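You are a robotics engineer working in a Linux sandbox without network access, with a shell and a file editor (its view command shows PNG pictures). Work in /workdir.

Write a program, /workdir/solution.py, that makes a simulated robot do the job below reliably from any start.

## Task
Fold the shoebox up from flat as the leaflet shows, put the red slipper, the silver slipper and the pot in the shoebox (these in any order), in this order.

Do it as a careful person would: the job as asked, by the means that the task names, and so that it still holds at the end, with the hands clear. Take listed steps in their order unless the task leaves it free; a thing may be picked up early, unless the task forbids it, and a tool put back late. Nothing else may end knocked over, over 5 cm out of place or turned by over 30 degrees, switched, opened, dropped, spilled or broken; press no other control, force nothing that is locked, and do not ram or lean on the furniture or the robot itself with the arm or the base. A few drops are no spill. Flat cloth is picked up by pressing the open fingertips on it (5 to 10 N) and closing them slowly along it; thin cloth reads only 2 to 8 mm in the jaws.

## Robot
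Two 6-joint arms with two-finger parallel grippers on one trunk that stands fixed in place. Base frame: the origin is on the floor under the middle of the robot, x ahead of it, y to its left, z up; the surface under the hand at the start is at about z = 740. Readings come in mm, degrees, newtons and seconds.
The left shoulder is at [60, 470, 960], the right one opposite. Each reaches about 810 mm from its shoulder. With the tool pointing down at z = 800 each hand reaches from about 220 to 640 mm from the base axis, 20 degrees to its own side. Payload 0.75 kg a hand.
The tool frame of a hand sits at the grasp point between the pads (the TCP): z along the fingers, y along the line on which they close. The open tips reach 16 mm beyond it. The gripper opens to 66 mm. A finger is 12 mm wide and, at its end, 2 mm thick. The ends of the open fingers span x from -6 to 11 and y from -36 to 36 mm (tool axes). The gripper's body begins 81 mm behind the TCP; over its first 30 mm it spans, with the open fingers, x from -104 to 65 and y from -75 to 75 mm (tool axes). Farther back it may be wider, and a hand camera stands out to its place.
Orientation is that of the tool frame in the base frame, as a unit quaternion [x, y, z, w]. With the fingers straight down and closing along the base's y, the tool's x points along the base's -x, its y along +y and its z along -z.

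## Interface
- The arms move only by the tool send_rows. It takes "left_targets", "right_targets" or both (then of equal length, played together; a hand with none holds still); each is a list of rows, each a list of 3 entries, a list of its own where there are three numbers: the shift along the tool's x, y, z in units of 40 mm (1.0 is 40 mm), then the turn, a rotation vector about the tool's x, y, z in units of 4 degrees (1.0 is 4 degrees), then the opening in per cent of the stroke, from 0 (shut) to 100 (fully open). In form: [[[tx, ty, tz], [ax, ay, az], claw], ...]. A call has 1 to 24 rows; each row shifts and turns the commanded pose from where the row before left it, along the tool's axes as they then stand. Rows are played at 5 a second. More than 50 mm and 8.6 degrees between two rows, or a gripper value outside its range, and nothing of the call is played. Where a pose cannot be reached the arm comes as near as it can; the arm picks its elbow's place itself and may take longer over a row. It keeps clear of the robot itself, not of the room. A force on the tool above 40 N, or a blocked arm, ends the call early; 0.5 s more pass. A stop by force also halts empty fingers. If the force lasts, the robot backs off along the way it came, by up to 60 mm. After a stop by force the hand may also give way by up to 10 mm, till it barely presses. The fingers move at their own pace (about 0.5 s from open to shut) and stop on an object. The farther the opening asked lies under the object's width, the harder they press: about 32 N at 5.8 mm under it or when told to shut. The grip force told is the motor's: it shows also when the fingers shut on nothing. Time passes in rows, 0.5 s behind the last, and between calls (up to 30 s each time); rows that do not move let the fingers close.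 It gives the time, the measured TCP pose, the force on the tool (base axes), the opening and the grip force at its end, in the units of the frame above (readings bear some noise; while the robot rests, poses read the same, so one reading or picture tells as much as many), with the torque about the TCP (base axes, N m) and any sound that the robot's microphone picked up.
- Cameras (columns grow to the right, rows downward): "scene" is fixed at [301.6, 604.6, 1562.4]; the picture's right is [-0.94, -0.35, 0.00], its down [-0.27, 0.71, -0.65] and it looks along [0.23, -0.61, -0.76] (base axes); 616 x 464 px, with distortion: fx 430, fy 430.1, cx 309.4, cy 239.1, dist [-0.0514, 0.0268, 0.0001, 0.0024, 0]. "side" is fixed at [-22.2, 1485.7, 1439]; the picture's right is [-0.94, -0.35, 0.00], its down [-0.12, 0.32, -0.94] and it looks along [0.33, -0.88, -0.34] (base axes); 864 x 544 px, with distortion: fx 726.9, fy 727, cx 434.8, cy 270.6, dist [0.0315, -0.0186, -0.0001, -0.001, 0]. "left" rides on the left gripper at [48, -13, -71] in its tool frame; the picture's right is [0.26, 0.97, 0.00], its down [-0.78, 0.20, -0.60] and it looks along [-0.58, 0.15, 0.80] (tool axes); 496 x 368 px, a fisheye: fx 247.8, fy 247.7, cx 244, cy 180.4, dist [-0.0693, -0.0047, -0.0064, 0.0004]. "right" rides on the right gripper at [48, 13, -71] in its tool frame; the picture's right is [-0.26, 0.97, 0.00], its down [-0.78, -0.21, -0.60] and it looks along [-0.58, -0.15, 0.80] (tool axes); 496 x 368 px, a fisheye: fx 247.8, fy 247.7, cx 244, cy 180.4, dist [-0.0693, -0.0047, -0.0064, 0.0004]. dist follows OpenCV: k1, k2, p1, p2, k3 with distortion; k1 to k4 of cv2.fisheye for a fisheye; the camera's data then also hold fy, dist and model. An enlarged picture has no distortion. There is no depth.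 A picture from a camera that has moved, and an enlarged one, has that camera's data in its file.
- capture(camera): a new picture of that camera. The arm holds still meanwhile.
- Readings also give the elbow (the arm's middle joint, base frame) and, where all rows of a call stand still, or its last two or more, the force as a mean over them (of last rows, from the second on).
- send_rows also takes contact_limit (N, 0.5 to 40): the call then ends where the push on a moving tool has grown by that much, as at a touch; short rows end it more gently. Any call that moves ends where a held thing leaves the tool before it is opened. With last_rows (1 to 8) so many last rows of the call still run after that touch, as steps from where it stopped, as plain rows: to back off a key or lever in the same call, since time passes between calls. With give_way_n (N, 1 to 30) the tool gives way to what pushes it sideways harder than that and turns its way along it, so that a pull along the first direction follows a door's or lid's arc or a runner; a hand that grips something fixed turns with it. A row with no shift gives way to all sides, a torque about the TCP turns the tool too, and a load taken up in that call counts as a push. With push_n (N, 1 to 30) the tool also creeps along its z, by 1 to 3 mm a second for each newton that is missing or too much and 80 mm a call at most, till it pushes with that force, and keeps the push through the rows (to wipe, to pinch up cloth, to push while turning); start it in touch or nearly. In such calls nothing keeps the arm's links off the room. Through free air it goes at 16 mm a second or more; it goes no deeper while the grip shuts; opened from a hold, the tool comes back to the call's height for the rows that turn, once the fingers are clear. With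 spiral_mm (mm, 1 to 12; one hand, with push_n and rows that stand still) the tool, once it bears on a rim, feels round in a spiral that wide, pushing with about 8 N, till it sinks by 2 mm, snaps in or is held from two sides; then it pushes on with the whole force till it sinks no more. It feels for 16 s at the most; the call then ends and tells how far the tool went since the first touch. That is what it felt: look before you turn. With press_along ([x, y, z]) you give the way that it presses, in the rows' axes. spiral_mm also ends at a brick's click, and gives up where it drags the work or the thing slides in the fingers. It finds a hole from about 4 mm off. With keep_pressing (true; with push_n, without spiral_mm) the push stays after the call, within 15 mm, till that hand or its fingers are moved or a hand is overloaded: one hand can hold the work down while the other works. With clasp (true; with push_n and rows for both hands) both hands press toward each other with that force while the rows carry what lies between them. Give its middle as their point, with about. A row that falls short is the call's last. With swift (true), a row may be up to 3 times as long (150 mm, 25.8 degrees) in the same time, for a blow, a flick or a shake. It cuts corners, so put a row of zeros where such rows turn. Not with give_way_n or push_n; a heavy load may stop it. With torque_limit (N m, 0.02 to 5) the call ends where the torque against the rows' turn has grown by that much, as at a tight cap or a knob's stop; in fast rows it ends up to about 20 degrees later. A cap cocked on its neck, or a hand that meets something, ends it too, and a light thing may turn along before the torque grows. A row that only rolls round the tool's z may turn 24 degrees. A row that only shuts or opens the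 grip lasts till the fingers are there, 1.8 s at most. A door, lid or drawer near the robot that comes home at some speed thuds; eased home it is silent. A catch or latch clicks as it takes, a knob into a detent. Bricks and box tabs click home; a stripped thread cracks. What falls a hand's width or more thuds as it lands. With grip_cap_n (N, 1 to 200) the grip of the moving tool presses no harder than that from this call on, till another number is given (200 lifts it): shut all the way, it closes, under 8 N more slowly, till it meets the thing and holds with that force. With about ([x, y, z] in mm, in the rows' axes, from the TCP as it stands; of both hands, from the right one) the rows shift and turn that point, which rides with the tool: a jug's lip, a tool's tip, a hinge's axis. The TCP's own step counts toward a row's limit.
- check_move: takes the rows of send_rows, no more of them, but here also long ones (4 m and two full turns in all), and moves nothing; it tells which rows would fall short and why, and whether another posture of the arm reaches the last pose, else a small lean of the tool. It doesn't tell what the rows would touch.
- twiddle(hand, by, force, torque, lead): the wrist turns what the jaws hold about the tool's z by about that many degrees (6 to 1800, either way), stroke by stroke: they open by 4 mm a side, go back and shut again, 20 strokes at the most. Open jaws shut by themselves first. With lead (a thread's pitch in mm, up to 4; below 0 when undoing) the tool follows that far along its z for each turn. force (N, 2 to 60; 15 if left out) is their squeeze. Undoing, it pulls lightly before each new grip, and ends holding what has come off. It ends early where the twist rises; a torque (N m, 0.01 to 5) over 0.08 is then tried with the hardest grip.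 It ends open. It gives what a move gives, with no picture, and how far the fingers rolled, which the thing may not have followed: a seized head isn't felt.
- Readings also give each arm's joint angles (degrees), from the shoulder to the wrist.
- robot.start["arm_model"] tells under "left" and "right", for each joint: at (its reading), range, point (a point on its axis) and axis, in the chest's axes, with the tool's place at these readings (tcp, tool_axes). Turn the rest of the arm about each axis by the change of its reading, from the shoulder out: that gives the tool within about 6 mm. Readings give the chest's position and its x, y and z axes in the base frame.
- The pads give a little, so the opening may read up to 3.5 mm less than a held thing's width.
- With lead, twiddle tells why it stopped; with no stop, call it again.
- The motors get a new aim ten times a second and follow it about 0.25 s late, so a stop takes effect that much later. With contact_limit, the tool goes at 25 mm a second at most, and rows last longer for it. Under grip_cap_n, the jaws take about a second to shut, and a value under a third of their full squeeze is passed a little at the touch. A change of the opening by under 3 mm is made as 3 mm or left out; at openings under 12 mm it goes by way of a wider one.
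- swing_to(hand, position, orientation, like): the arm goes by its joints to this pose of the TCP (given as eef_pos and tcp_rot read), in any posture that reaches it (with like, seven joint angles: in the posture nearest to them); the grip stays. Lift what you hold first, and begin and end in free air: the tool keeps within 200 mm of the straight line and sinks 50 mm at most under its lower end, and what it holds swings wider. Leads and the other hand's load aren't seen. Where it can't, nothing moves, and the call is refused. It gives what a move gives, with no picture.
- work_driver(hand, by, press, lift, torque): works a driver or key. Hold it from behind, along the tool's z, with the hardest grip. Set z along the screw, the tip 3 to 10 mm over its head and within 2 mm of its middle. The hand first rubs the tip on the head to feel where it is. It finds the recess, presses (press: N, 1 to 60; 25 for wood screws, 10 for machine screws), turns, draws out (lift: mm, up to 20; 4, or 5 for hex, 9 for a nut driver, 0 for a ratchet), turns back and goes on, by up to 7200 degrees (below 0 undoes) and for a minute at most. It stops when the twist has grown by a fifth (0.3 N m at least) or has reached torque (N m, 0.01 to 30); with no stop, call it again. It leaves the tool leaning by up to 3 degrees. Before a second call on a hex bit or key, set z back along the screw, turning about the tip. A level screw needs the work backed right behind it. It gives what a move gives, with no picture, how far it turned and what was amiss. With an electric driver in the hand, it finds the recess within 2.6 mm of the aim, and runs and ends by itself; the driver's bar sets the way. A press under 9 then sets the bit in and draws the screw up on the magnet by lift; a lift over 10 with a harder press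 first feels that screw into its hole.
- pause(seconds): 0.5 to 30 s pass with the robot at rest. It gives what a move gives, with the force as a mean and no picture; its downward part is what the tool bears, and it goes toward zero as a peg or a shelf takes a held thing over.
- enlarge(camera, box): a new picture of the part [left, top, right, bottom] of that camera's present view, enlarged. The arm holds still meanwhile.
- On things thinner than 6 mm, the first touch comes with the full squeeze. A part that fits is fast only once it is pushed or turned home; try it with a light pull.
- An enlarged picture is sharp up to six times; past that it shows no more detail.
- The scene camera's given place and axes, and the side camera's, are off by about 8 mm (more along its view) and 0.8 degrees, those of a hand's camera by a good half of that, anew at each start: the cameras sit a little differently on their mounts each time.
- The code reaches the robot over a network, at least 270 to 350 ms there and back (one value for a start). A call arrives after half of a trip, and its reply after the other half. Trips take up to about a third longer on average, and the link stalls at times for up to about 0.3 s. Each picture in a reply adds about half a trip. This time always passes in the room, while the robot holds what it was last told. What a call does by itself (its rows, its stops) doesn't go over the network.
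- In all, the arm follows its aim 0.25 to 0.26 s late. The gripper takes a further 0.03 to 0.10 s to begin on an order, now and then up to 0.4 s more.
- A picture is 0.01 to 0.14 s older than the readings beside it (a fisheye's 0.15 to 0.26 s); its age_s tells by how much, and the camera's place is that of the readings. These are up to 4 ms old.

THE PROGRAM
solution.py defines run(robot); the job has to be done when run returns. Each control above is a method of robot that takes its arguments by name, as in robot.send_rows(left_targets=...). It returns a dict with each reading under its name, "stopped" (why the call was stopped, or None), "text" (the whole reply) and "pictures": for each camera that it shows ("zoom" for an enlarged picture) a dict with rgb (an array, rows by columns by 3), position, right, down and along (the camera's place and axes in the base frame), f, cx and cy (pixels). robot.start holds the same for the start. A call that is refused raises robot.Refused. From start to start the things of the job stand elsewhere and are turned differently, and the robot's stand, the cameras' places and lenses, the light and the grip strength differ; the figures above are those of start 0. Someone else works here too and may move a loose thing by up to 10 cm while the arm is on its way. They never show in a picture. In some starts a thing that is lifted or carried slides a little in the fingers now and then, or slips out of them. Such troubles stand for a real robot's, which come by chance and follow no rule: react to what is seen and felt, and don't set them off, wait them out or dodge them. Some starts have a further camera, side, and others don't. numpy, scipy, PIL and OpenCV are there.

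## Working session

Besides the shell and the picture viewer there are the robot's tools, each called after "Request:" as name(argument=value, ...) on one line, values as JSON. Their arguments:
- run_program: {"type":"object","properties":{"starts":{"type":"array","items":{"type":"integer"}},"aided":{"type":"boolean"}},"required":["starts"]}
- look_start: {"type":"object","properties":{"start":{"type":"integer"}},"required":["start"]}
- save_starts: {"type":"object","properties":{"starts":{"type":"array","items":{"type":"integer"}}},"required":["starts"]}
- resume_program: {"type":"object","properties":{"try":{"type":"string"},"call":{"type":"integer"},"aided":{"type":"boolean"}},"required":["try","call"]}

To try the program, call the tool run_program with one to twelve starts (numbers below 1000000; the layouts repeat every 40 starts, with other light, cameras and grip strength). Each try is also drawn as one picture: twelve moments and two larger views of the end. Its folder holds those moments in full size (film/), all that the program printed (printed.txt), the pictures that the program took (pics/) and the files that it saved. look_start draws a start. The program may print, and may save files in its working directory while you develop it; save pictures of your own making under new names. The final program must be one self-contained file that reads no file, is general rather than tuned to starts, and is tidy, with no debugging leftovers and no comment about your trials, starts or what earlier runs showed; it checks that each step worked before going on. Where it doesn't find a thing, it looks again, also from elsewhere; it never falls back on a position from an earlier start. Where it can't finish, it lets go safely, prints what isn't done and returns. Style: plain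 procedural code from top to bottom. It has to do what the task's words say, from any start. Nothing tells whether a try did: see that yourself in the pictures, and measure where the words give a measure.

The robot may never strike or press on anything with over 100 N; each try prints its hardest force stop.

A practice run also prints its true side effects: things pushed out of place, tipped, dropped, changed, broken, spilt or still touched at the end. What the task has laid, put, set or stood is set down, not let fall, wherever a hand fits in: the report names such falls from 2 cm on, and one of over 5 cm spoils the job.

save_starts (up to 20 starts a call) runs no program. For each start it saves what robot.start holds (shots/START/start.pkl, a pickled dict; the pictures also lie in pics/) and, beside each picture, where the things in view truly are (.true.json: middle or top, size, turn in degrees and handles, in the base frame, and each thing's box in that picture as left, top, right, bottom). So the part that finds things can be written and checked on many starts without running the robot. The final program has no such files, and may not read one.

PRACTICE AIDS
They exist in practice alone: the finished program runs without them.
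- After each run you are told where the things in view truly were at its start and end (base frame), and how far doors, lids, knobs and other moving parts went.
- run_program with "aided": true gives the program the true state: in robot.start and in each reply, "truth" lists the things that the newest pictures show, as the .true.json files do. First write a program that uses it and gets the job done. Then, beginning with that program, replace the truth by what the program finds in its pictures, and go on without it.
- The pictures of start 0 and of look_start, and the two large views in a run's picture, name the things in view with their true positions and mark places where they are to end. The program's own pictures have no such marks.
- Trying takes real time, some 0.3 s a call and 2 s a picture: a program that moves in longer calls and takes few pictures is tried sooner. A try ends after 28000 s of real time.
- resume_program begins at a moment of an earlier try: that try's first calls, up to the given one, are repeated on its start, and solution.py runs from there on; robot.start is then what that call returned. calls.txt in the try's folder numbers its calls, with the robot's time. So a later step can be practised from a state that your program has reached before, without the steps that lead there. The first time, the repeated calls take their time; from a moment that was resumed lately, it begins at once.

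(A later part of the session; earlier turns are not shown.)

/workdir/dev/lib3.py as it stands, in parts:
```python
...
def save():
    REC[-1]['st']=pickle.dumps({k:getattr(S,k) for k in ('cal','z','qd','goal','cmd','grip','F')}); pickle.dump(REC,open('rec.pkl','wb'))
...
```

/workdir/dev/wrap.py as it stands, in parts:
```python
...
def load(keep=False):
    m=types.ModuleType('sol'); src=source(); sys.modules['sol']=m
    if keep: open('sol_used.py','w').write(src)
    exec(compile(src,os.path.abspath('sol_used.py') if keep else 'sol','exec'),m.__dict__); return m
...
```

```bash
cd /workdir; head -5 runs/062_start2000/calls.txt | cut -c1-300; echo; awk '{print}' runs/062_start2000/calls.txt | cut -c1-110 | sed -n '200,330p'
```

```text
1 1.8 s swing_to
2 3.5 s swing_to
3 3.8 s capture
4 6.0 s swing_to
5 6.3 s capture

200 419.9 s send_rows
201 423.1 s swing_to
202 425.4 s send_rows
203 427.1 s send_rows
204 432.9 s send_rows
205 438.1 s send_rows
206 441.3 s send_rows
207 443.3 s send_rows
208 444.5 s send_rows
209 446.1 s swing_to
210 446.4 s capture
211 450.1 s send_rows
212 452.5 s swing_to
213 453.9 s send_rows
214 455.3 s swing_to
215 457.1 s send_rows
216 459.1 s send_rows
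217 460.5 s send_rows
218 462.5 s swing_to
219 462.8 s capture
220 464.7 s send_rows
221 466.4 s swing_to
222 468.6 s send_rows
223 470.4 s send_rows
224 476.0 s send_rows
225 481.6 s send_rows
226 483.6 s send_rows
227 486.8 s send_rows
228 488.8 s send_rows
229 490.5 s send_rows
230 492.3 s swing_to
231 492.6 s capture
232 496.3 s send_rows
233 498.8 s swing_to
234 500.8 s swing_to
235 503.2 s swing_to
236 504.6 s send_rows
237 506.9 s swing_to
238 508.8 s send_rows
239 510.4 s send_rows
240 513.9 s send_rows
241 516.5 s send_rows
242 518.9 s swing_to
243 520.3 s send_rows
244 521.6 s swing_to
245 521.9 s capture
246 525.0 s swing_to
247 526.8 s send_rows
248 528.8 s send_rows
249 529.1 s capture
250 530.9 s send_rows
251 534.0 s swing_to
252 536.2 s send_rows
253 538.0 s send_rows
254 543.7 s send_rows
255 548.7 s send_rows
256 551.9 s send_rows
257 553.9 s send_rows
258 555.6 s send_rows
259 557.2 s swing_to
260 557.5 s capture
261 558.9 s capture
262 560.7 s send_rows
263 562.5 s swing_to
264 564.5 s send_rows
265 567.1 s send_rows
266 569.9 s send_rows
267 571.5 s send_rows
268 572.8 s send_rows
269 575.4 s send_rows
270 576.6 s send_rows
271 582.2 s send_rows
272 585.2 s send_rows
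273 589.9 s send_rows
274 592.7 s send_rows
275 598.4 s send_rows
276 603.6 s send_rows
277 606.2 s send_rows
278 609.2 s send_rows
279 610.7 s send_rows
280 611.7 s send_rows
281 614.3 s send_rows
282 616.1 s send_rows
283 617.3 s send_rows
284 619.5 s send_rows
285 620.7 s send_rows
286 622.4 s swing_to
287 622.6 s capture
288 627.3 s send_rows
289 629.7 s swing_to
290 631.1 s send_rows
291 632.5 s swing_to
292 634.3 s send_rows
293 636.3 s send_rows
294 637.7 s send_rows
295 639.8 s swing_to
296 640.1 s capture
297 642.2 s send_rows
298 644.1 s swing_to
299 646.1 s send_rows
300 648.8 s send_rows
301 651.6 s send_rows
302 653.2 s send_rows
303 654.4 s send_rows
304 657.0 s send_rows
305 658.2 s send_rows
306 663.9 s send_rows
307 666.9 s send_rows
308 671.5 s send_rows
309 674.3 s send_rows
310 680.0 s send_rows
311 685.3 s send_rows
312 687.9 s send_rows
313 690.7 s send_rows
314 692.2 s send_rows
315 694.0 s send_rows
316 695.0 s send_rows
317 696.0 s send_rows
318 698.6 s send_rows
319 700.4 s send_rows
320 701.6 s send_rows
321 703.8 s send_rows
322 705.0 s send_rows
323 706.7 s swing_to
324 707.0 s capture
325 711.4 s send_rows
326 713.8 s swing_to
327 714.1 s capture
328 716.9 s swing_to
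329 718.5 s send_rows
330 720.9 s swing_to
```

```bash
cd /workdir; sed -n '330,512p' runs/062_start2000/calls.txt | awk '{printf "%s %s %s | ", $1,$2,$4; if (NR%6==0) print ""}'; echo; ls runs/062_start2000/pics | grep png | tr '\n' ' '
```

```text
330 720.9 swing_to | 331 723.4 swing_to | 332 725.2 send_rows | 333 726.8 send_rows | 334 730.2 send_rows | 335 732.8 send_rows | 
336 735.3 swing_to | 337 736.7 send_rows | 338 738.1 swing_to | 339 738.3 capture | 340 741.2 swing_to | 341 741.5 capture | 
342 746.3 swing_to | 343 746.5 capture | 344 751.1 send_rows | 345 753.5 send_rows | 346 755.5 send_rows | 347 760.8 send_rows | 
348 762.6 send_rows | 349 764.4 send_rows | 350 765.8 send_rows | 351 768.0 send_rows | 352 769.2 send_rows | 353 772.9 swing_to | 
354 773.2 capture | 355 776.8 swing_to | 356 777.1 capture | 357 780.1 swing_to | 358 781.5 send_rows | 359 783.8 swing_to | 
360 784.1 capture | 361 788.4 swing_to | 362 788.7 capture | 363 793.4 send_rows | 364 795.8 send_rows | 365 797.8 send_rows | 
366 803.0 send_rows | 367 804.8 send_rows | 368 806.4 send_rows | 369 807.8 send_rows | 370 810.0 send_rows | 371 811.2 send_rows | 
372 812.7 swing_to | 373 813.0 capture | 374 817.6 swing_to | 375 819.7 swing_to | 376 820.0 capture | 377 822.8 swing_to | 
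378 825.2 swing_to | 379 825.5 capture | 380 830.5 swing_to | 381 830.8 capture | 382 835.4 send_rows | 383 838.4 send_rows | 
384 840.4 send_rows | 385 845.6 send_rows | 386 847.5 send_rows | 387 849.1 send_rows | 388 850.5 send_rows | 389 852.7 send_rows | 
390 853.9 send_rows | 391 856.6 swing_to | 392 856.9 capture | 393 861.0 swing_to | 394 863.1 swing_to | 395 863.4 capture | 
396 865.2 swing_to | 397 865.5 capture | 398 868.1 swing_to | 399 868.4 capture | 400 871.9 swing_to | 401 872.2 capture | 
402 875.9 swing_to | 403 876.2 capture | 404 880.5 swing_to | 405 882.9 swing_to | 406 883.2 capture | 407 887.8 swing_to | 
408 889.7 swing_to | 409 890.0 capture | 410 894.4 swing_to | 411 896.5 swing_to | 412 896.8 capture | 413 901.2 swing_to | 
414 903.2 swing_to | 415 903.5 capture | 416 906.1 swing_to | 417 908.1 swing_to | 418 908.4 capture | 419 913.6 swing_to | 
420 913.9 capture | 421 917.6 send_rows | 422 919.0 send_rows | 423 920.6 send_rows | 424 922.6 swing_to | 425 924.5 swing_to | 
426 924.8 capture | 427 927.4 swing_to | 428 929.5 swing_to | 429 929.8 capture | 430 935.1 swing_to | 431 935.4 capture | 
432 939.1 send_rows | 433 940.5 send_rows | 434 942.1 send_rows | 435 944.1 swing_to | 436 946.0 swing_to | 437 946.3 capture | 
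438 949.0 swing_to | 439 951.0 swing_to | 440 951.3 capture | 441 956.5 swing_to | 442 956.8 capture | 443 960.4 send_rows | 
444 961.8 send_rows | 445 963.4 send_rows | 446 965.4 swing_to | 447 967.3 swing_to | 448 967.6 capture | 449 970.3 swing_to | 
450 972.4 swing_to | 451 972.6 capture | 452 977.8 swing_to | 453 978.1 capture | 454 981.8 send_rows | 455 983.2 send_rows | 
456 984.8 send_rows | 457 986.8 swing_to | 458 988.8 swing_to | 459 989.0 capture | 460 991.7 swing_to | 461 993.8 swing_to | 
462 994.1 capture | 463 999.3 swing_to | 464 999.6 capture | 465 1003.2 send_rows | 466 1004.6 send_rows | 467 1006.2 send_rows | 
468 1008.2 swing_to | 469 1010.1 swing_to | 470 1010.4 capture | 471 1013.0 swing_to | 472 1015.1 swing_to | 473 1015.4 capture | 
474 1020.7 swing_to | 475 1021.0 capture | 476 1024.7 send_rows | 477 1026.1 send_rows | 478 1027.7 send_rows | 479 1029.6 swing_to | 
480 1031.6 swing_to | 481 1031.9 capture | 482 1034.5 swing_to | 483 1036.6 swing_to | 484 1036.9 capture | 485 1042.2 swing_to | 
486 1042.4 capture | 487 1046.1 send_rows | 488 1047.5 send_rows | 489 1049.1 send_rows | 490 1051.0 swing_to | 491 1053.0 swing_to | 
492 1053.3 capture | 493 1055.9 swing_to | 494 1058.0 swing_to | 495 1058.2 capture | 496 1063.5 swing_to | 497 1063.8 capture | 
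498 1067.5 send_rows | 499 1069.0 send_rows | 500 1070.6 send_rows | 501 1072.5 swing_to | 502 1074.5 swing_to | 503 1074.8 capture | 
504 1077.2 swing_to | 505 1077.5 capture | 506 1081.2 swing_to | 507 1081.5 capture | 508 1086.1 swing_to | 509 1088.2 swing_to | 
510 1088.5 capture | 511 1092.9 swing_to | 
000_left.png 000_right.png 000_scene.png 000_side.png 003_scene.png 005_left.png 009_right.png 013_left.png 015_left.png 018_left.png 020_left.png 023_left.png 025_left.png 028_left.png 030_left.png 034_right.png 037_right.png 039_right.png 042_right.png 044_right.png 047_right.png 049_right.png 052_right.png 057_left.png 061_right.png 064_right.png 068_left.png 071_left.png 085_right.png 087_right.png 100_right.png 114_right.png 119_right.png 141_right.png 157_left.png 161_left.png 180_left.png 182_left.png 184_left.png 197_left.png 202_left.png 214_left.png 230_left.png 234_left.png 246_left.png 256_right.png 269_right.png 284_right.png 288_right.png 300_right.png 301_right.png 329_right.png 339_left.png 369_left.png 372_left.png 384_left.png 387_left.png 389_left.png 400_left.png 402_left.png 407_right.png 409_right.png 420_right.png 423_left.png 427_right.png 429_right.png 440_right.png 443_left.png 445_left.png 448_left.png 450_left.png 452_left.png 455_right.png 458_left.png 461_right.png 464_left.png 467_right.png 469_right.png 476_left.png 479_right.png 481_right.png 487_left.png 490_right.png 492_right.png 499_left.png 502_right.png 504_right.png 510_left.png 513_right.png 515_right.png 521_left.png 525_right.png 527_right.png 533_left.png 536_right.png 538_right.png 544_left.png 547_right.png 549_right.png 556_left.png 558_left.png 560_left.png 563_right.png 
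```

```bash
cd /workdir; cat src/a_base.py
```

```text
"""Fold the shoebox as the leaflet shows, then put the two slippers and the pot in it.

Lengths are in mm, forces in N, joint angles in radians and all other angles in degrees.
The box frame has u across the box (away from the robot), v along it (to the left) and z up from the table.
"""
import re
from contextlib import suppress
from types import SimpleNamespace

import cv2
import numpy as np
from scipy.ndimage import distance_transform_edt, map_coordinates
from scipy.optimize import least_squares
from scipy.spatial.transform import Rotation

HANDS = ('left', 'right')
SIDE = {'left': 1, 'right': -1}
OTHER = {'left': 'right', 'right': 'left'}
U, V, W = np.eye(3)
TABLE = 740.0
TIP = 16.0
OPEN = 66.0
NO_FORCE = np.zeros(3)

S = SimpleNamespace()


class Stuck(Exception):
    """The job cannot go on."""


class Halted(Exception):
    """A move has ended early."""


# ---------------------------------------------------------------- geometry

def sin(degrees):
    return np.sin(np.radians(degrees))


def cos(degrees):
    return np.cos(np.radians(degrees))


def about_y(a):
    return np.array([[np.cos(a), 0, np.sin(a)], [0, 1, 0], [-np.sin(a), 0, np.cos(a)]])


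def about_z(a):
    return np.array([[np.cos(a), -np.sin(a), 0], [np.sin(a), np.cos(a), 0], [0, 0, 1]])


def heading(degrees):
    return np.array([cos(degrees), sin(degrees), 0])


def frame(rotation, position):
    T = np.eye(4)
    T[:3, :3], T[:3, 3] = rotation, position
    return T


def nudge(x):
    """The frame for a shift x[:3] and a rotation vector x[3:] in degrees."""
    return frame(Rotation.from_rotvec(np.radians(x[3:])).as_matrix(), x[:3])


def on_table(place):
    """The frame of a place (x, y, turn) on the table."""
    return frame(about_z(np.radians(place[2])), [place[0], place[1], TABLE])


def apply(T, points):
    return np.asarray(points, float) @ T[:3, :3].T + T[:3, 3]


def shifted(T, shift):
    return frame(T[:3, :3], T[:3, 3] + shift)


def tool_pose(point, along, across, offset=0.0):
    """The tool pose with the fingers along `along`, closing along `across`, and `point` level with
    the fingertips, `offset` from their middle."""
    z = along / np.linalg.norm(along)
    y = across - z * (across @ z)
    y = y / np.linalg.norm(y)
    return frame(np.column_stack([np.cross(y, z), y, z]), np.asarray(point, float) - y * offset - z * TIP)


def step_count(A, B, mm, degrees):
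    turn = np.degrees(Rotation.from_matrix(B[:3, :3] @ A[:3, :3].T).magnitude())
    return max(1, int(np.ceil(max(np.linalg.norm(B[:3, 3] - A[:3, 3]) / mm, turn / degrees) - 1e-6)))


def between(A, B, share):
    turn = Rotation.from_matrix(B[:3, :3] @ A[:3, :3].T).as_rotvec()
    return frame(Rotation.from_rotvec(turn * share).as_matrix() @ A[:3, :3], A[:3, 3] + (B[:3, 3] - A[:3, 3]) * share)


# ---------------------------------------------------------------- the arms

SHOULDER = {hand: np.array([60, 470 * SIDE[hand], 960.0]) for hand in HANDS}
UPPER_ARM, FOREARM, WRIST_TO_TCP, ELBOW_OFFSET = 305.85, 300.0, 199.8, np.radians(11.23)
JOINT_LOW = np.radians([-170, -100, 6, -170, -100, -168])
JOINT_HIGH = np.radians([170, 67, 172, 170, 120, 168])
REACH = 578.0
# The platform that carries the arms: its front edge, its top and its underside, with a margin.
PLATFORM_X, PLATFORM_Z, PLATFORM_LOW = 178.0, 855.0, 775.0
# Outer points of a hand in its tool frame: the rail, the camera, the housing opposite the camera, and the fingers.
HAND_HULL = np.array([[x, side * y, z] for side in (1, -1) for x, y, z in (
    (0, 75, -81), (66, 25, -65), (-104, 22, -81), (0, 36, TIP), (0, 44, -14), (0, 53, -50), (0, 0, -WRIST_TO_TCP))])
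# Joint stiffness (N m per radian), and how far a joint rests off its aim (degrees), at no load and per N m of it.
STIFFNESS = np.array([210, 330, 300, 85, 85, 15.0])
SAG, SAG_PER_LOAD = np.array([0, 0, 0, 0, -0.1, -0.1]), np.array([0, -0.19, -0.09, -0.69, -0.64, 0])
DRAG, DRAG_PER_LOAD = np.array([0.16, 0.63, 0.39, 0.16, 0.2, 0.24]), np.array([0, 0.07, 0, 0.2, 0.19, 0])


def chain(hand, q):
    """The tool pose at the joint angles q, a point on each joint's axis, and the axes."""
    s, shoulder = SIDE[hand], SHOULDER[hand]
    base = about_z(-s * q[0])
    elbow = shoulder + base @ about_y(q[1] + ELBOW_OFFSET) @ W * UPPER_ARM
    forearm = base @ about_y(q[1] + q[2])
    wrist = elbow + forearm @ W * FOREARM
    rolled = forearm @ about_z(-s * q[3])
    tool = rolled @ about_y(q[4]) @ about_z(-s * q[5])
    points = np.array([shoulder, shoulder, elbow, wrist, wrist, wrist])
    axes = np.array([-s * W, base @ V, base @ V, -s * forearm @ W, rolled @ V, -s * tool @ W])
    return frame(tool, wrist + tool @ W * WRIST_TO_TCP), points, axes


def wrist_reach(hand, T):
    return T[..., :3, 3] - T[..., :3, 2] * WRIST_TO_TCP - SHOULDER[hand]


def joints_for(hand, T):
    """The joint angles for one tool pose or an array of them."""
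    s = SIDE[hand]
    x, y, z = np.moveaxis(wrist_reach(hand, T), -1, 0)
    azimuth, out = np.arctan2(y, x), np.hypot(x, y)
    bend = np.arccos(np.clip((out ** 2 + z ** 2 - UPPER_ARM ** 2 - FOREARM ** 2) / (2 * UPPER_ARM * FOREARM), -1, 1))
    raised = np.arctan2(out, z) - np.arctan2(FOREARM * np.sin(bend), UPPER_ARM + FOREARM * np.cos(bend))
    pitch = raised + bend
    ca, sa, cp, sp = np.cos(azimuth), np.sin(azimuth), np.cos(pitch), np.sin(pitch)
    forearm = np.moveaxis(np.array([[ca * cp, sa * cp, -sp], [-sa, ca, 0 * ca], [ca * sp, sa * sp, cp]]), (0, 1), (-2, -1))
    M = forearm @ T[..., :3, :3]
    return np.stack([-s * azimuth, raised - ELBOW_OFFSET, bend + ELBOW_OFFSET, -s * np.arctan2(M[..., 1, 2], M[..., 0, 2]),
                     np.arccos(np.clip(M[..., 2, 2], -1, 1)), -s * np.arctan2(M[..., 2, 1], -M[..., 2, 0])], -1)


def slack(hand, T):
    """By how much (about mm) the arm can hold these poses within its reach and joints, clear of its platform."""
    q = joints_for(hand, T)
    hull = T[..., :3, :3] @ HAND_HULL.T + T[..., :3, 3:]
    return np.min([REACH - np.linalg.norm(wrist_reach(hand, T), axis=-1),
                   2 * np.degrees(np.minimum(q - JOINT_LOW, JOINT_HIGH - q).min(-1)),
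                   2 * (np.degrees(q[..., 4]) - 8),
                   np.maximum(hull[..., 0, :] - PLATFORM_X, hull[..., 2, :] - PLATFORM_Z).min(-1)], axis=0) - S.caution


def command_for(hand, q, sense, force=NO_FORCE):
    """The pose to command so that the soft joints rest at q and the fingertips push with `force`.
    `sense` (-1 to 1) is the way that each joint last moved, against its friction."""
    T, points, axes = chain(hand, q)

    def torques(at, push):
        return (axes * np.cross(at - points, push)).sum(1) / 1000

    weight = torques(apply(T, [-8, 0, 80 - WRIST_TO_TCP]), -8.83 * W)
    weight[:3] += torques((points[2] + points[3]) / 2, -6.87 * W)[:3]
    weight[:2] += torques((points[1] + points[2]) / 2, -7.85 * W)[:2]
    lag = SAG + SAG_PER_LOAD * weight + sense * (DRAG + DRAG_PER_LOAD * abs(weight))
    return chain(hand, q + np.radians(lag) + torques(apply(T, W * TIP), force) / STIFFNESS)[0]


def true_pose(hand, q, errors=None):
    """Where the tool truly is at the readings q. The errors are six joint offsets, six of the arm's
    base and six of the camera's mount."""
    errors = S.arm[hand].errors if errors is None else errors
    return base_error(errors) @ chain(hand, q + np.radians(errors[:6]))[0]


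def base_error(errors):
    middle = on_table([400, 0, 0])
    return middle @ nudge(errors[6:12]) @ np.linalg.inv(middle)


def readings_for(hand, T):
    errors = S.arm[hand].errors
    return joints_for(hand, np.linalg.inv(base_error(errors)) @ T) - np.radians(errors[:6])


def read_pose(hand):
    return frame(Rotation.from_quat(S.reply[hand + '_tcp_rot']).as_matrix(), S.reply[hand + '_eef_pos'])


def here(hand):
    return true_pose(hand, joints_for(hand, read_pose(hand)))


def opening(hand):
    return S.reply[hand + '_opening']


# ---------------------------------------------------------------- moving

def way(pose=None, jaws=None, force=None):
    """A waypoint. What is left out stays as it was."""
    return pose, jaws, force


def take_stock(hand):
    """Go on from where the hand is, pushing on nothing."""
    arm = S.arm[hand]
    arm.q, arm.sense, arm.force = joints_for(hand, read_pose(hand)), np.zeros(6), NO_FORCE
    arm.goal = true_pose(hand, arm.q)
    arm.aim = arm.command = command_for(hand, arm.q, 0)


def plan_commands(hand, waypoints, mm, degrees):
    """The commanded poses and openings that lead the true tool through the waypoints."""
    arm, commands = S.arm[hand], []
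    for pose, jaws, force in waypoints:
        pose = arm.goal if pose is None else pose
        jaws = arm.jaws if jaws is None else jaws
        force = arm.force if force is None else force
        if min(jaws, arm.jaws) < 12:
            arm.jaws = jaws
        count = max(step_count(arm.goal, pose, mm, degrees), int(np.linalg.norm(force - arm.force) / 6))
        for share in np.arange(1, count + 1) / count:
            q = readings_for(hand, between(arm.goal, pose, share))
            arm.sense, arm.q = np.clip(arm.sense + np.degrees(q - arm.q) / 0.06, -1, 1), q
            commands.append((command_for(hand, q, arm.sense, arm.force + (force - arm.force) * share),
                             arm.jaws + (jaws - arm.jaws) * share))
        arm.goal, arm.jaws, arm.force = pose, jaws, force
    return commands


def rows_for(commands):
    """Rows for each hand from its present command on, of equal number, and the command after each row."""
    rows, after = {hand: [] for hand in commands}, {hand: [S.arm[hand].command] for hand in commands}
    for k in range(max(map(len, commands.values()))):
        ends = {hand: c[min(k, len(c) - 1)] for hand, c in commands.items()}
        count = max(step_count(after[hand][-1], end[0], 45, 8) for hand, end in ends.items())
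        for hand, (pose, jaws) in ends.items():
            start = after[hand][-1]
            for share in np.arange(1, count + 1) / count:
                after[hand].append(between(start, pose, share))
                step = np.linalg.inv(after[hand][-2]) @ after[hand][-1]
                turn = np.degrees(Rotation.from_matrix(step[:3, :3]).as_rotvec())
                rows[hand].append([(step[:3, 3] / 40).tolist(), (turn / 4).tolist(), float(np.clip(jaws / OPEN * 100, 0, 100))])
    return rows, after


def note(reply):
    """Keep a reply, and tell why its move ended early. A stop takes the push off both arms."""
    S.reply = reply
    S.heard += reply.get('heard') or ''
    if reply['stopped']:
        for hand in HANDS:
            S.arm[hand].command = command_for(hand, joints_for(hand, read_pose(hand)), 0)
    return reply['stopped'] or ('out of reach' if 'out of reach' in reply['text'] else None)


def send(rows, after, first=0, **options):
    """Send as many rows, from the first on, as one call takes. Tells why they ended early, if they did."""
    try:
        reply = S.robot.send_rows(**{hand + '_targets': r[first:first + 24] for hand, r in rows.items()}, **options)
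    except S.robot.Refused as refusal:
        return f'a move is refused: {refusal}'
    for hand in rows:
        S.arm[hand].command = after[hand][min(first + 24, len(rows[hand]))]
    return note(reply)


def play(commands, persist, **options):
    """Send the commands, once a holding hand presses again. With `persist`, go on when something springs out of the jaws."""
    for hand, arm in S.arm.items():
        if hand not in commands and arm.force.any() and not np.allclose(arm.command, arm.aim):
            if send(*rows_for({hand: [(arm.aim, arm.jaws)]})):
                arm.aim = arm.command
    rows, after = rows_for(commands)
    for first in range(0, len(next(iter(rows.values()))), 24):
        stop = send(rows, after, first, **options)
        if stop and persist and 'held thing' in stop:
            done = first + int(re.search(r'row (\d+)', stop).group(1))
            rest = {hand: [(pose, row[2] / 100 * OPEN) for pose, row in zip(after[hand][done:], rows[hand][done - 1:])]
                    for hand in rows}
            return play(rest, persist - 1, **options)
        if stop:
            for hand in rows:
                take_stock(hand)
            raise Halted(stop)


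def move_both(paths, mm=15, degrees=7, wait=0, persist=6, **options):
    """Lead the hands through their waypoints, by at most `mm` and `degrees` a row."""
    commands = {}
    for hand, waypoints in paths.items():
        commands[hand] = plan_commands(hand, waypoints, mm, degrees)
        commands[hand] += commands[hand][-1:] * wait
        S.arm[hand].aim = commands[hand][-1][0]
    play(commands, persist, **options)


def move(hand, *waypoints, **options):
    move_both({hand: waypoints}, **options)


def swing(hand, T):
    """Go to T through free air by the joints. False if the robot finds no way."""
    arm = S.arm[hand]
    q = readings_for(hand, T)
    sense = np.clip(np.degrees(q - arm.q) / 0.5, -1, 1)
    command = command_for(hand, q, sense)
    try:
        reply = S.robot.swing_to(hand=hand, position=command[:3, 3].tolist(), like=np.insert(np.degrees(q), 2, 0).tolist(),
                                 orientation=Rotation.from_matrix(command[:3, :3]).as_quat().tolist())
    except S.robot.Refused:
        return False
    arm.q, arm.sense, arm.goal, arm.force, arm.command, arm.aim = q, sense, T, NO_FORCE, command, command
    if note(reply):
        take_stock(hand)
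        return False
    return True


def lifted(T, height):
    """T, raised if need be so that its fingertips are `height` over the table."""
    return shifted(T, W * max(0, TABLE + TIP + height - T[2, 3]))


def rise(hand, height=110):
    """Stop pushing and lift the fingertips to this height."""
    arm = S.arm[hand]
    for _ in range(3):
        if arm.goal[2, 3] < TABLE + TIP + height - 1 or arm.force.any():
            with suppress(Halted):
                move(hand, way(force=NO_FORCE), way(lifted(arm.goal, 20)), way(lifted(arm.goal, height)), mm=22)


def let_go(hand, jaws=30):
    """Open the jaws where they are, and rise."""
    with suppress(Halted):
        move(hand, way(jaws=max(jaws, opening(hand)), force=NO_FORCE), wait=2, grip_cap_n=200)
    rise(hand)


def rest_pose(hand):
    return tool_pose([330, 380 * SIDE[hand], TABLE + 220], -W, V)


def travel(hand, T, jaws=None, height=110):
    """Rise, and swing to a pose over T."""
    rise(hand, height)
    if jaws is not None and abs(jaws - S.arm[hand].jaws) > 1:
        move(hand, way(jaws=jaws), grip_cap_n=200)
    if not (swing(hand, lifted(T, height)) or swing(hand, rest_pose(hand)) and swing(hand, lifted(T, height))):
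        raise Halted(f'the place is out of reach for the {hand} arm')


def park(hand):
    if not np.allclose(S.arm[hand].goal, rest_pose(hand)):
        with suppress(Halted):
            travel(hand, rest_pose(hand))
```

```bash
cd /workdir; mkdir -p view; python - <<'E'
from PIL import Image, ImageDraw
names='420_right 423_left 427_right 429_right 440_right 443_left 445_left 448_left 450_left 452_left 455_right 458_left 461_right 464_left 467_right 469_right'.split()
W,H=496,368
im=Image.new('RGB',(W*4,H*4))
for i,n in enumerate(names):
    p=Image.open(f'runs/062_start2000/pics/{n}.png').convert('RGB'); ImageDraw.Draw(p).text((5,5),n,fill=(0,255,0))
    im.paste(p,((i%4)*W,(i//4)*H))
im.save('view/m.png')
E
cat runs/062_start2000/pics/429_right.json; echo; cat runs/062_start2000/pics/469_right.json
```

```text
{"position": [575.5, -328.7, 891.5], "right": [-0.3849, 0.9171, 0.1039], "down": [0.6632, 0.1965, 0.7221], "along": [0.6418, 0.3468, -0.6839], "f": 247.8, "cx": 244.0, "cy": 180.4, "fy": 247.7, "dist": [-0.0693, -0.0047, -0.0064, 0.0004], "model": "fisheye", "age_s": 0.195}
{"position": [397.3, -124.9, 893.7], "right": [-0.9863, 0.1231, 0.1103], "down": [0.1641, 0.652, 0.7402], "along": [0.0192, 0.7481, -0.6632], "f": 247.8, "cx": 244.0, "cy": 180.4, "fy": 247.7, "dist": [-0.0693, -0.0047, -0.0064, 0.0004], "model": "fisheye", "age_s": 0.196}
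```

View /workdir/view/m.png

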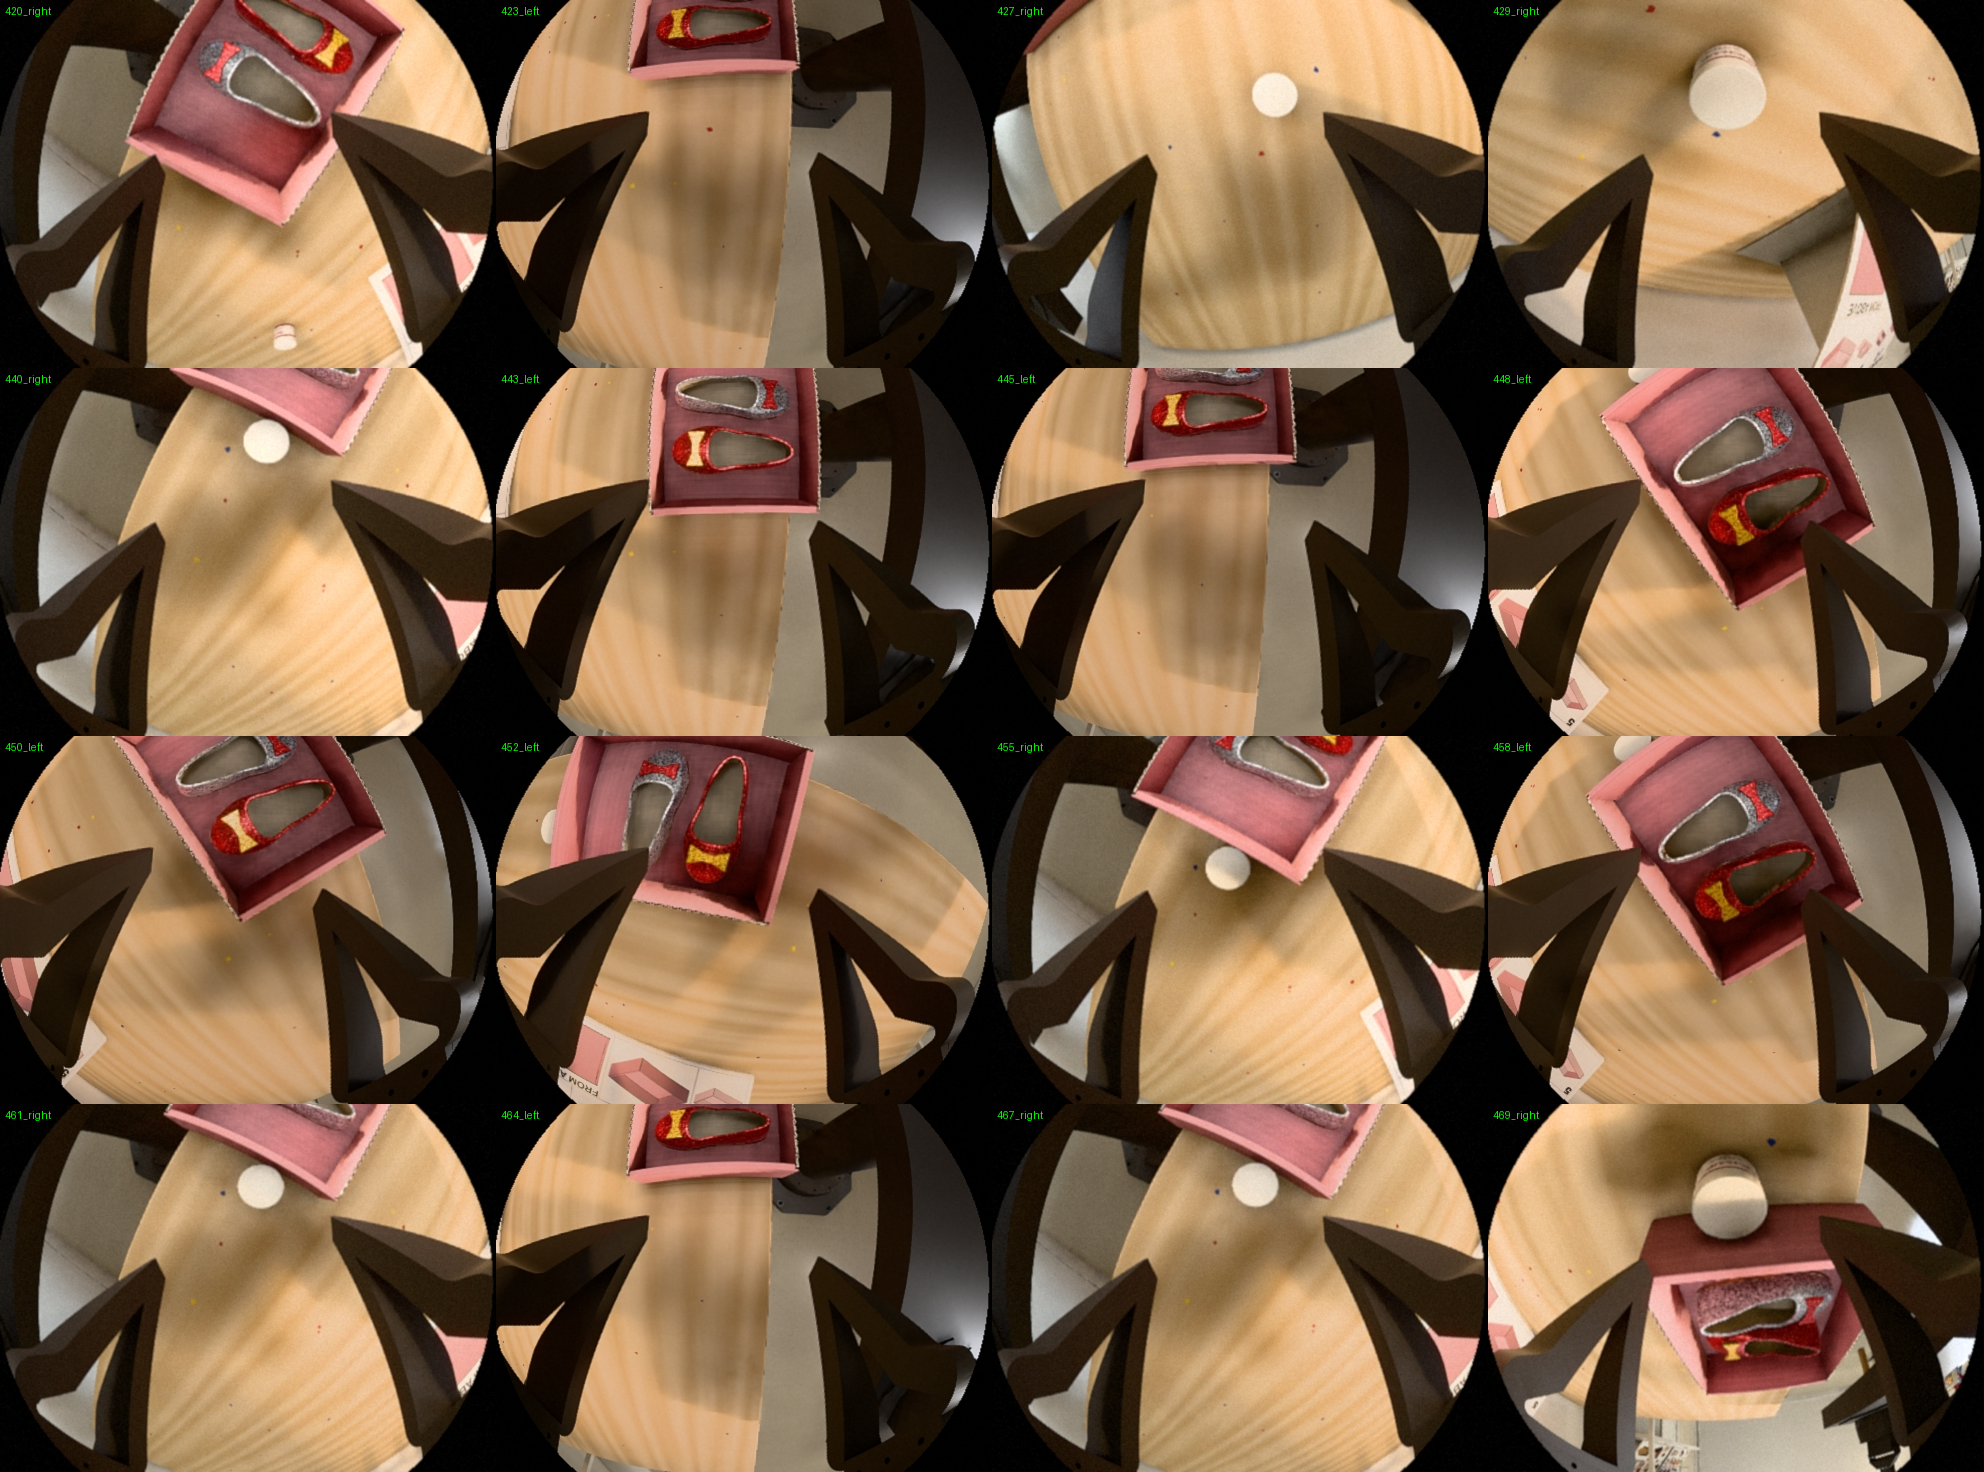

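```bash
cd /workdir; python - <<'E'
from PIL import Image, ImageDraw
import json
names='339_left 369_left 372_left 384_left 387_left 389_left 400_left 402_left 407_right 409_right 423_left 443_left'.split()
W,H=496,368
im=Image.new('RGB',(W*4,H*3))
for i,n in enumerate(names):
    p=Image.open(f'runs/062_start2000/pics/{n}.png').convert('RGB'); ImageDraw.Draw(p).text((5,5),n,fill=(0,255,0))
    im.paste(p,((i%4)*W,(i//4)*H))
    j=json.load(open(f'runs/062_start2000/pics/{n}.json')); print(n,j['position'],j['along'],j['right'])
for n in '445_left 448_left 450_left 452_left 458_left 464_left 476_left 487_left'.split():
    j=json.load(open(f'runs/062_start2000/pics/{n}.json')); print(n,j['position'],j['along'],j['right'])
im.save('view/m.png')
E
```

```text
339_left [383.4, 120.7, 1015.1] [-0.0086, 0.3015, -0.9535] [-0.9989, 0.0416, 0.0221]
369_left [384.4, 120.6, 1016.3] [-0.0111, 0.301, -0.9536] [-0.9991, 0.0358, 0.0229]
372_left [384.1, 120.9, 1017.1] [-0.0099, 0.2995, -0.9541] [-0.9992, 0.0348, 0.0213]
384_left [382.0, 139.8, 1015.5] [-0.0087, 0.3031, -0.953] [-0.9991, 0.0355, 0.0204]
387_left [497.5, 362.3, 982.7] [0.4026, 0.1623, -0.9009] [-0.2267, 0.9712, 0.0737]
389_left [538.6, 404.9, 902.0] [-0.3492, -0.4337, -0.8306] [0.756, -0.6542, 0.0237]
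400_left [382.3, 51.7, 984.9] [0.2011, 0.3503, -0.9148] [-0.8537, 0.5207, 0.0118]
402_left [380.3, 139.9, 1016.1] [-0.0185, 0.3006, -0.9536] [-0.9997, 0.0113, 0.0229]
407_right [522.0, -356.2, 994.8] [0.3003, -0.1398, -0.9435] [0.2817, 0.9581, -0.0524]
409_right [475.4, -405.0, 890.7] [0.4636, 0.5831, -0.667] [-0.7097, 0.6951, 0.1144]
423_left [379.5, 146.7, 1015.6] [-0.0204, 0.3037, -0.9525] [-0.9997, 0.0079, 0.0238]
443_left [379.2, 145.4, 1015.2] [-0.0224, 0.3045, -0.9523] [-0.9997, -0.0016, 0.023]
445_left [359.0, 192.9, 1015.9] [-0.0201, 0.3044, -0.9524] [-0.9995, 0.0176, 0.0267]
448_left [382.7, 49.7, 984.4] [0.2022, 0.3507, -0.9144] [-0.8524, 0.5228, 0.012]
450_left [404.0, 104.2, 984.3] [0.2062, 0.3547, -0.9119] [-0.8497, 0.5271, 0.0128]
452_left [362.5, 121.2, 982.4] [0.4099, 0.1405, -0.9012] [-0.2261, 0.9729, 0.0489]
458_left [367.6, 50.6, 984.3] [0.1993, 0.3473, -0.9163] [-0.8507, 0.5256, 0.0142]
464_left [358.3, 217.2, 1014.1] [-0.0246, 0.312, -0.9497] [-0.9995, 0.0111, 0.0295]
476_left [358.4, 215.1, 1014.3] [-0.0224, 0.3131, -0.9495] [-0.9996, 0.0084, 0.0265]
487_left [357.8, 216.2, 1014.3] [-0.024, 0.3086, -0.9509] [-0.9996, 0.0057, 0.0271]
```

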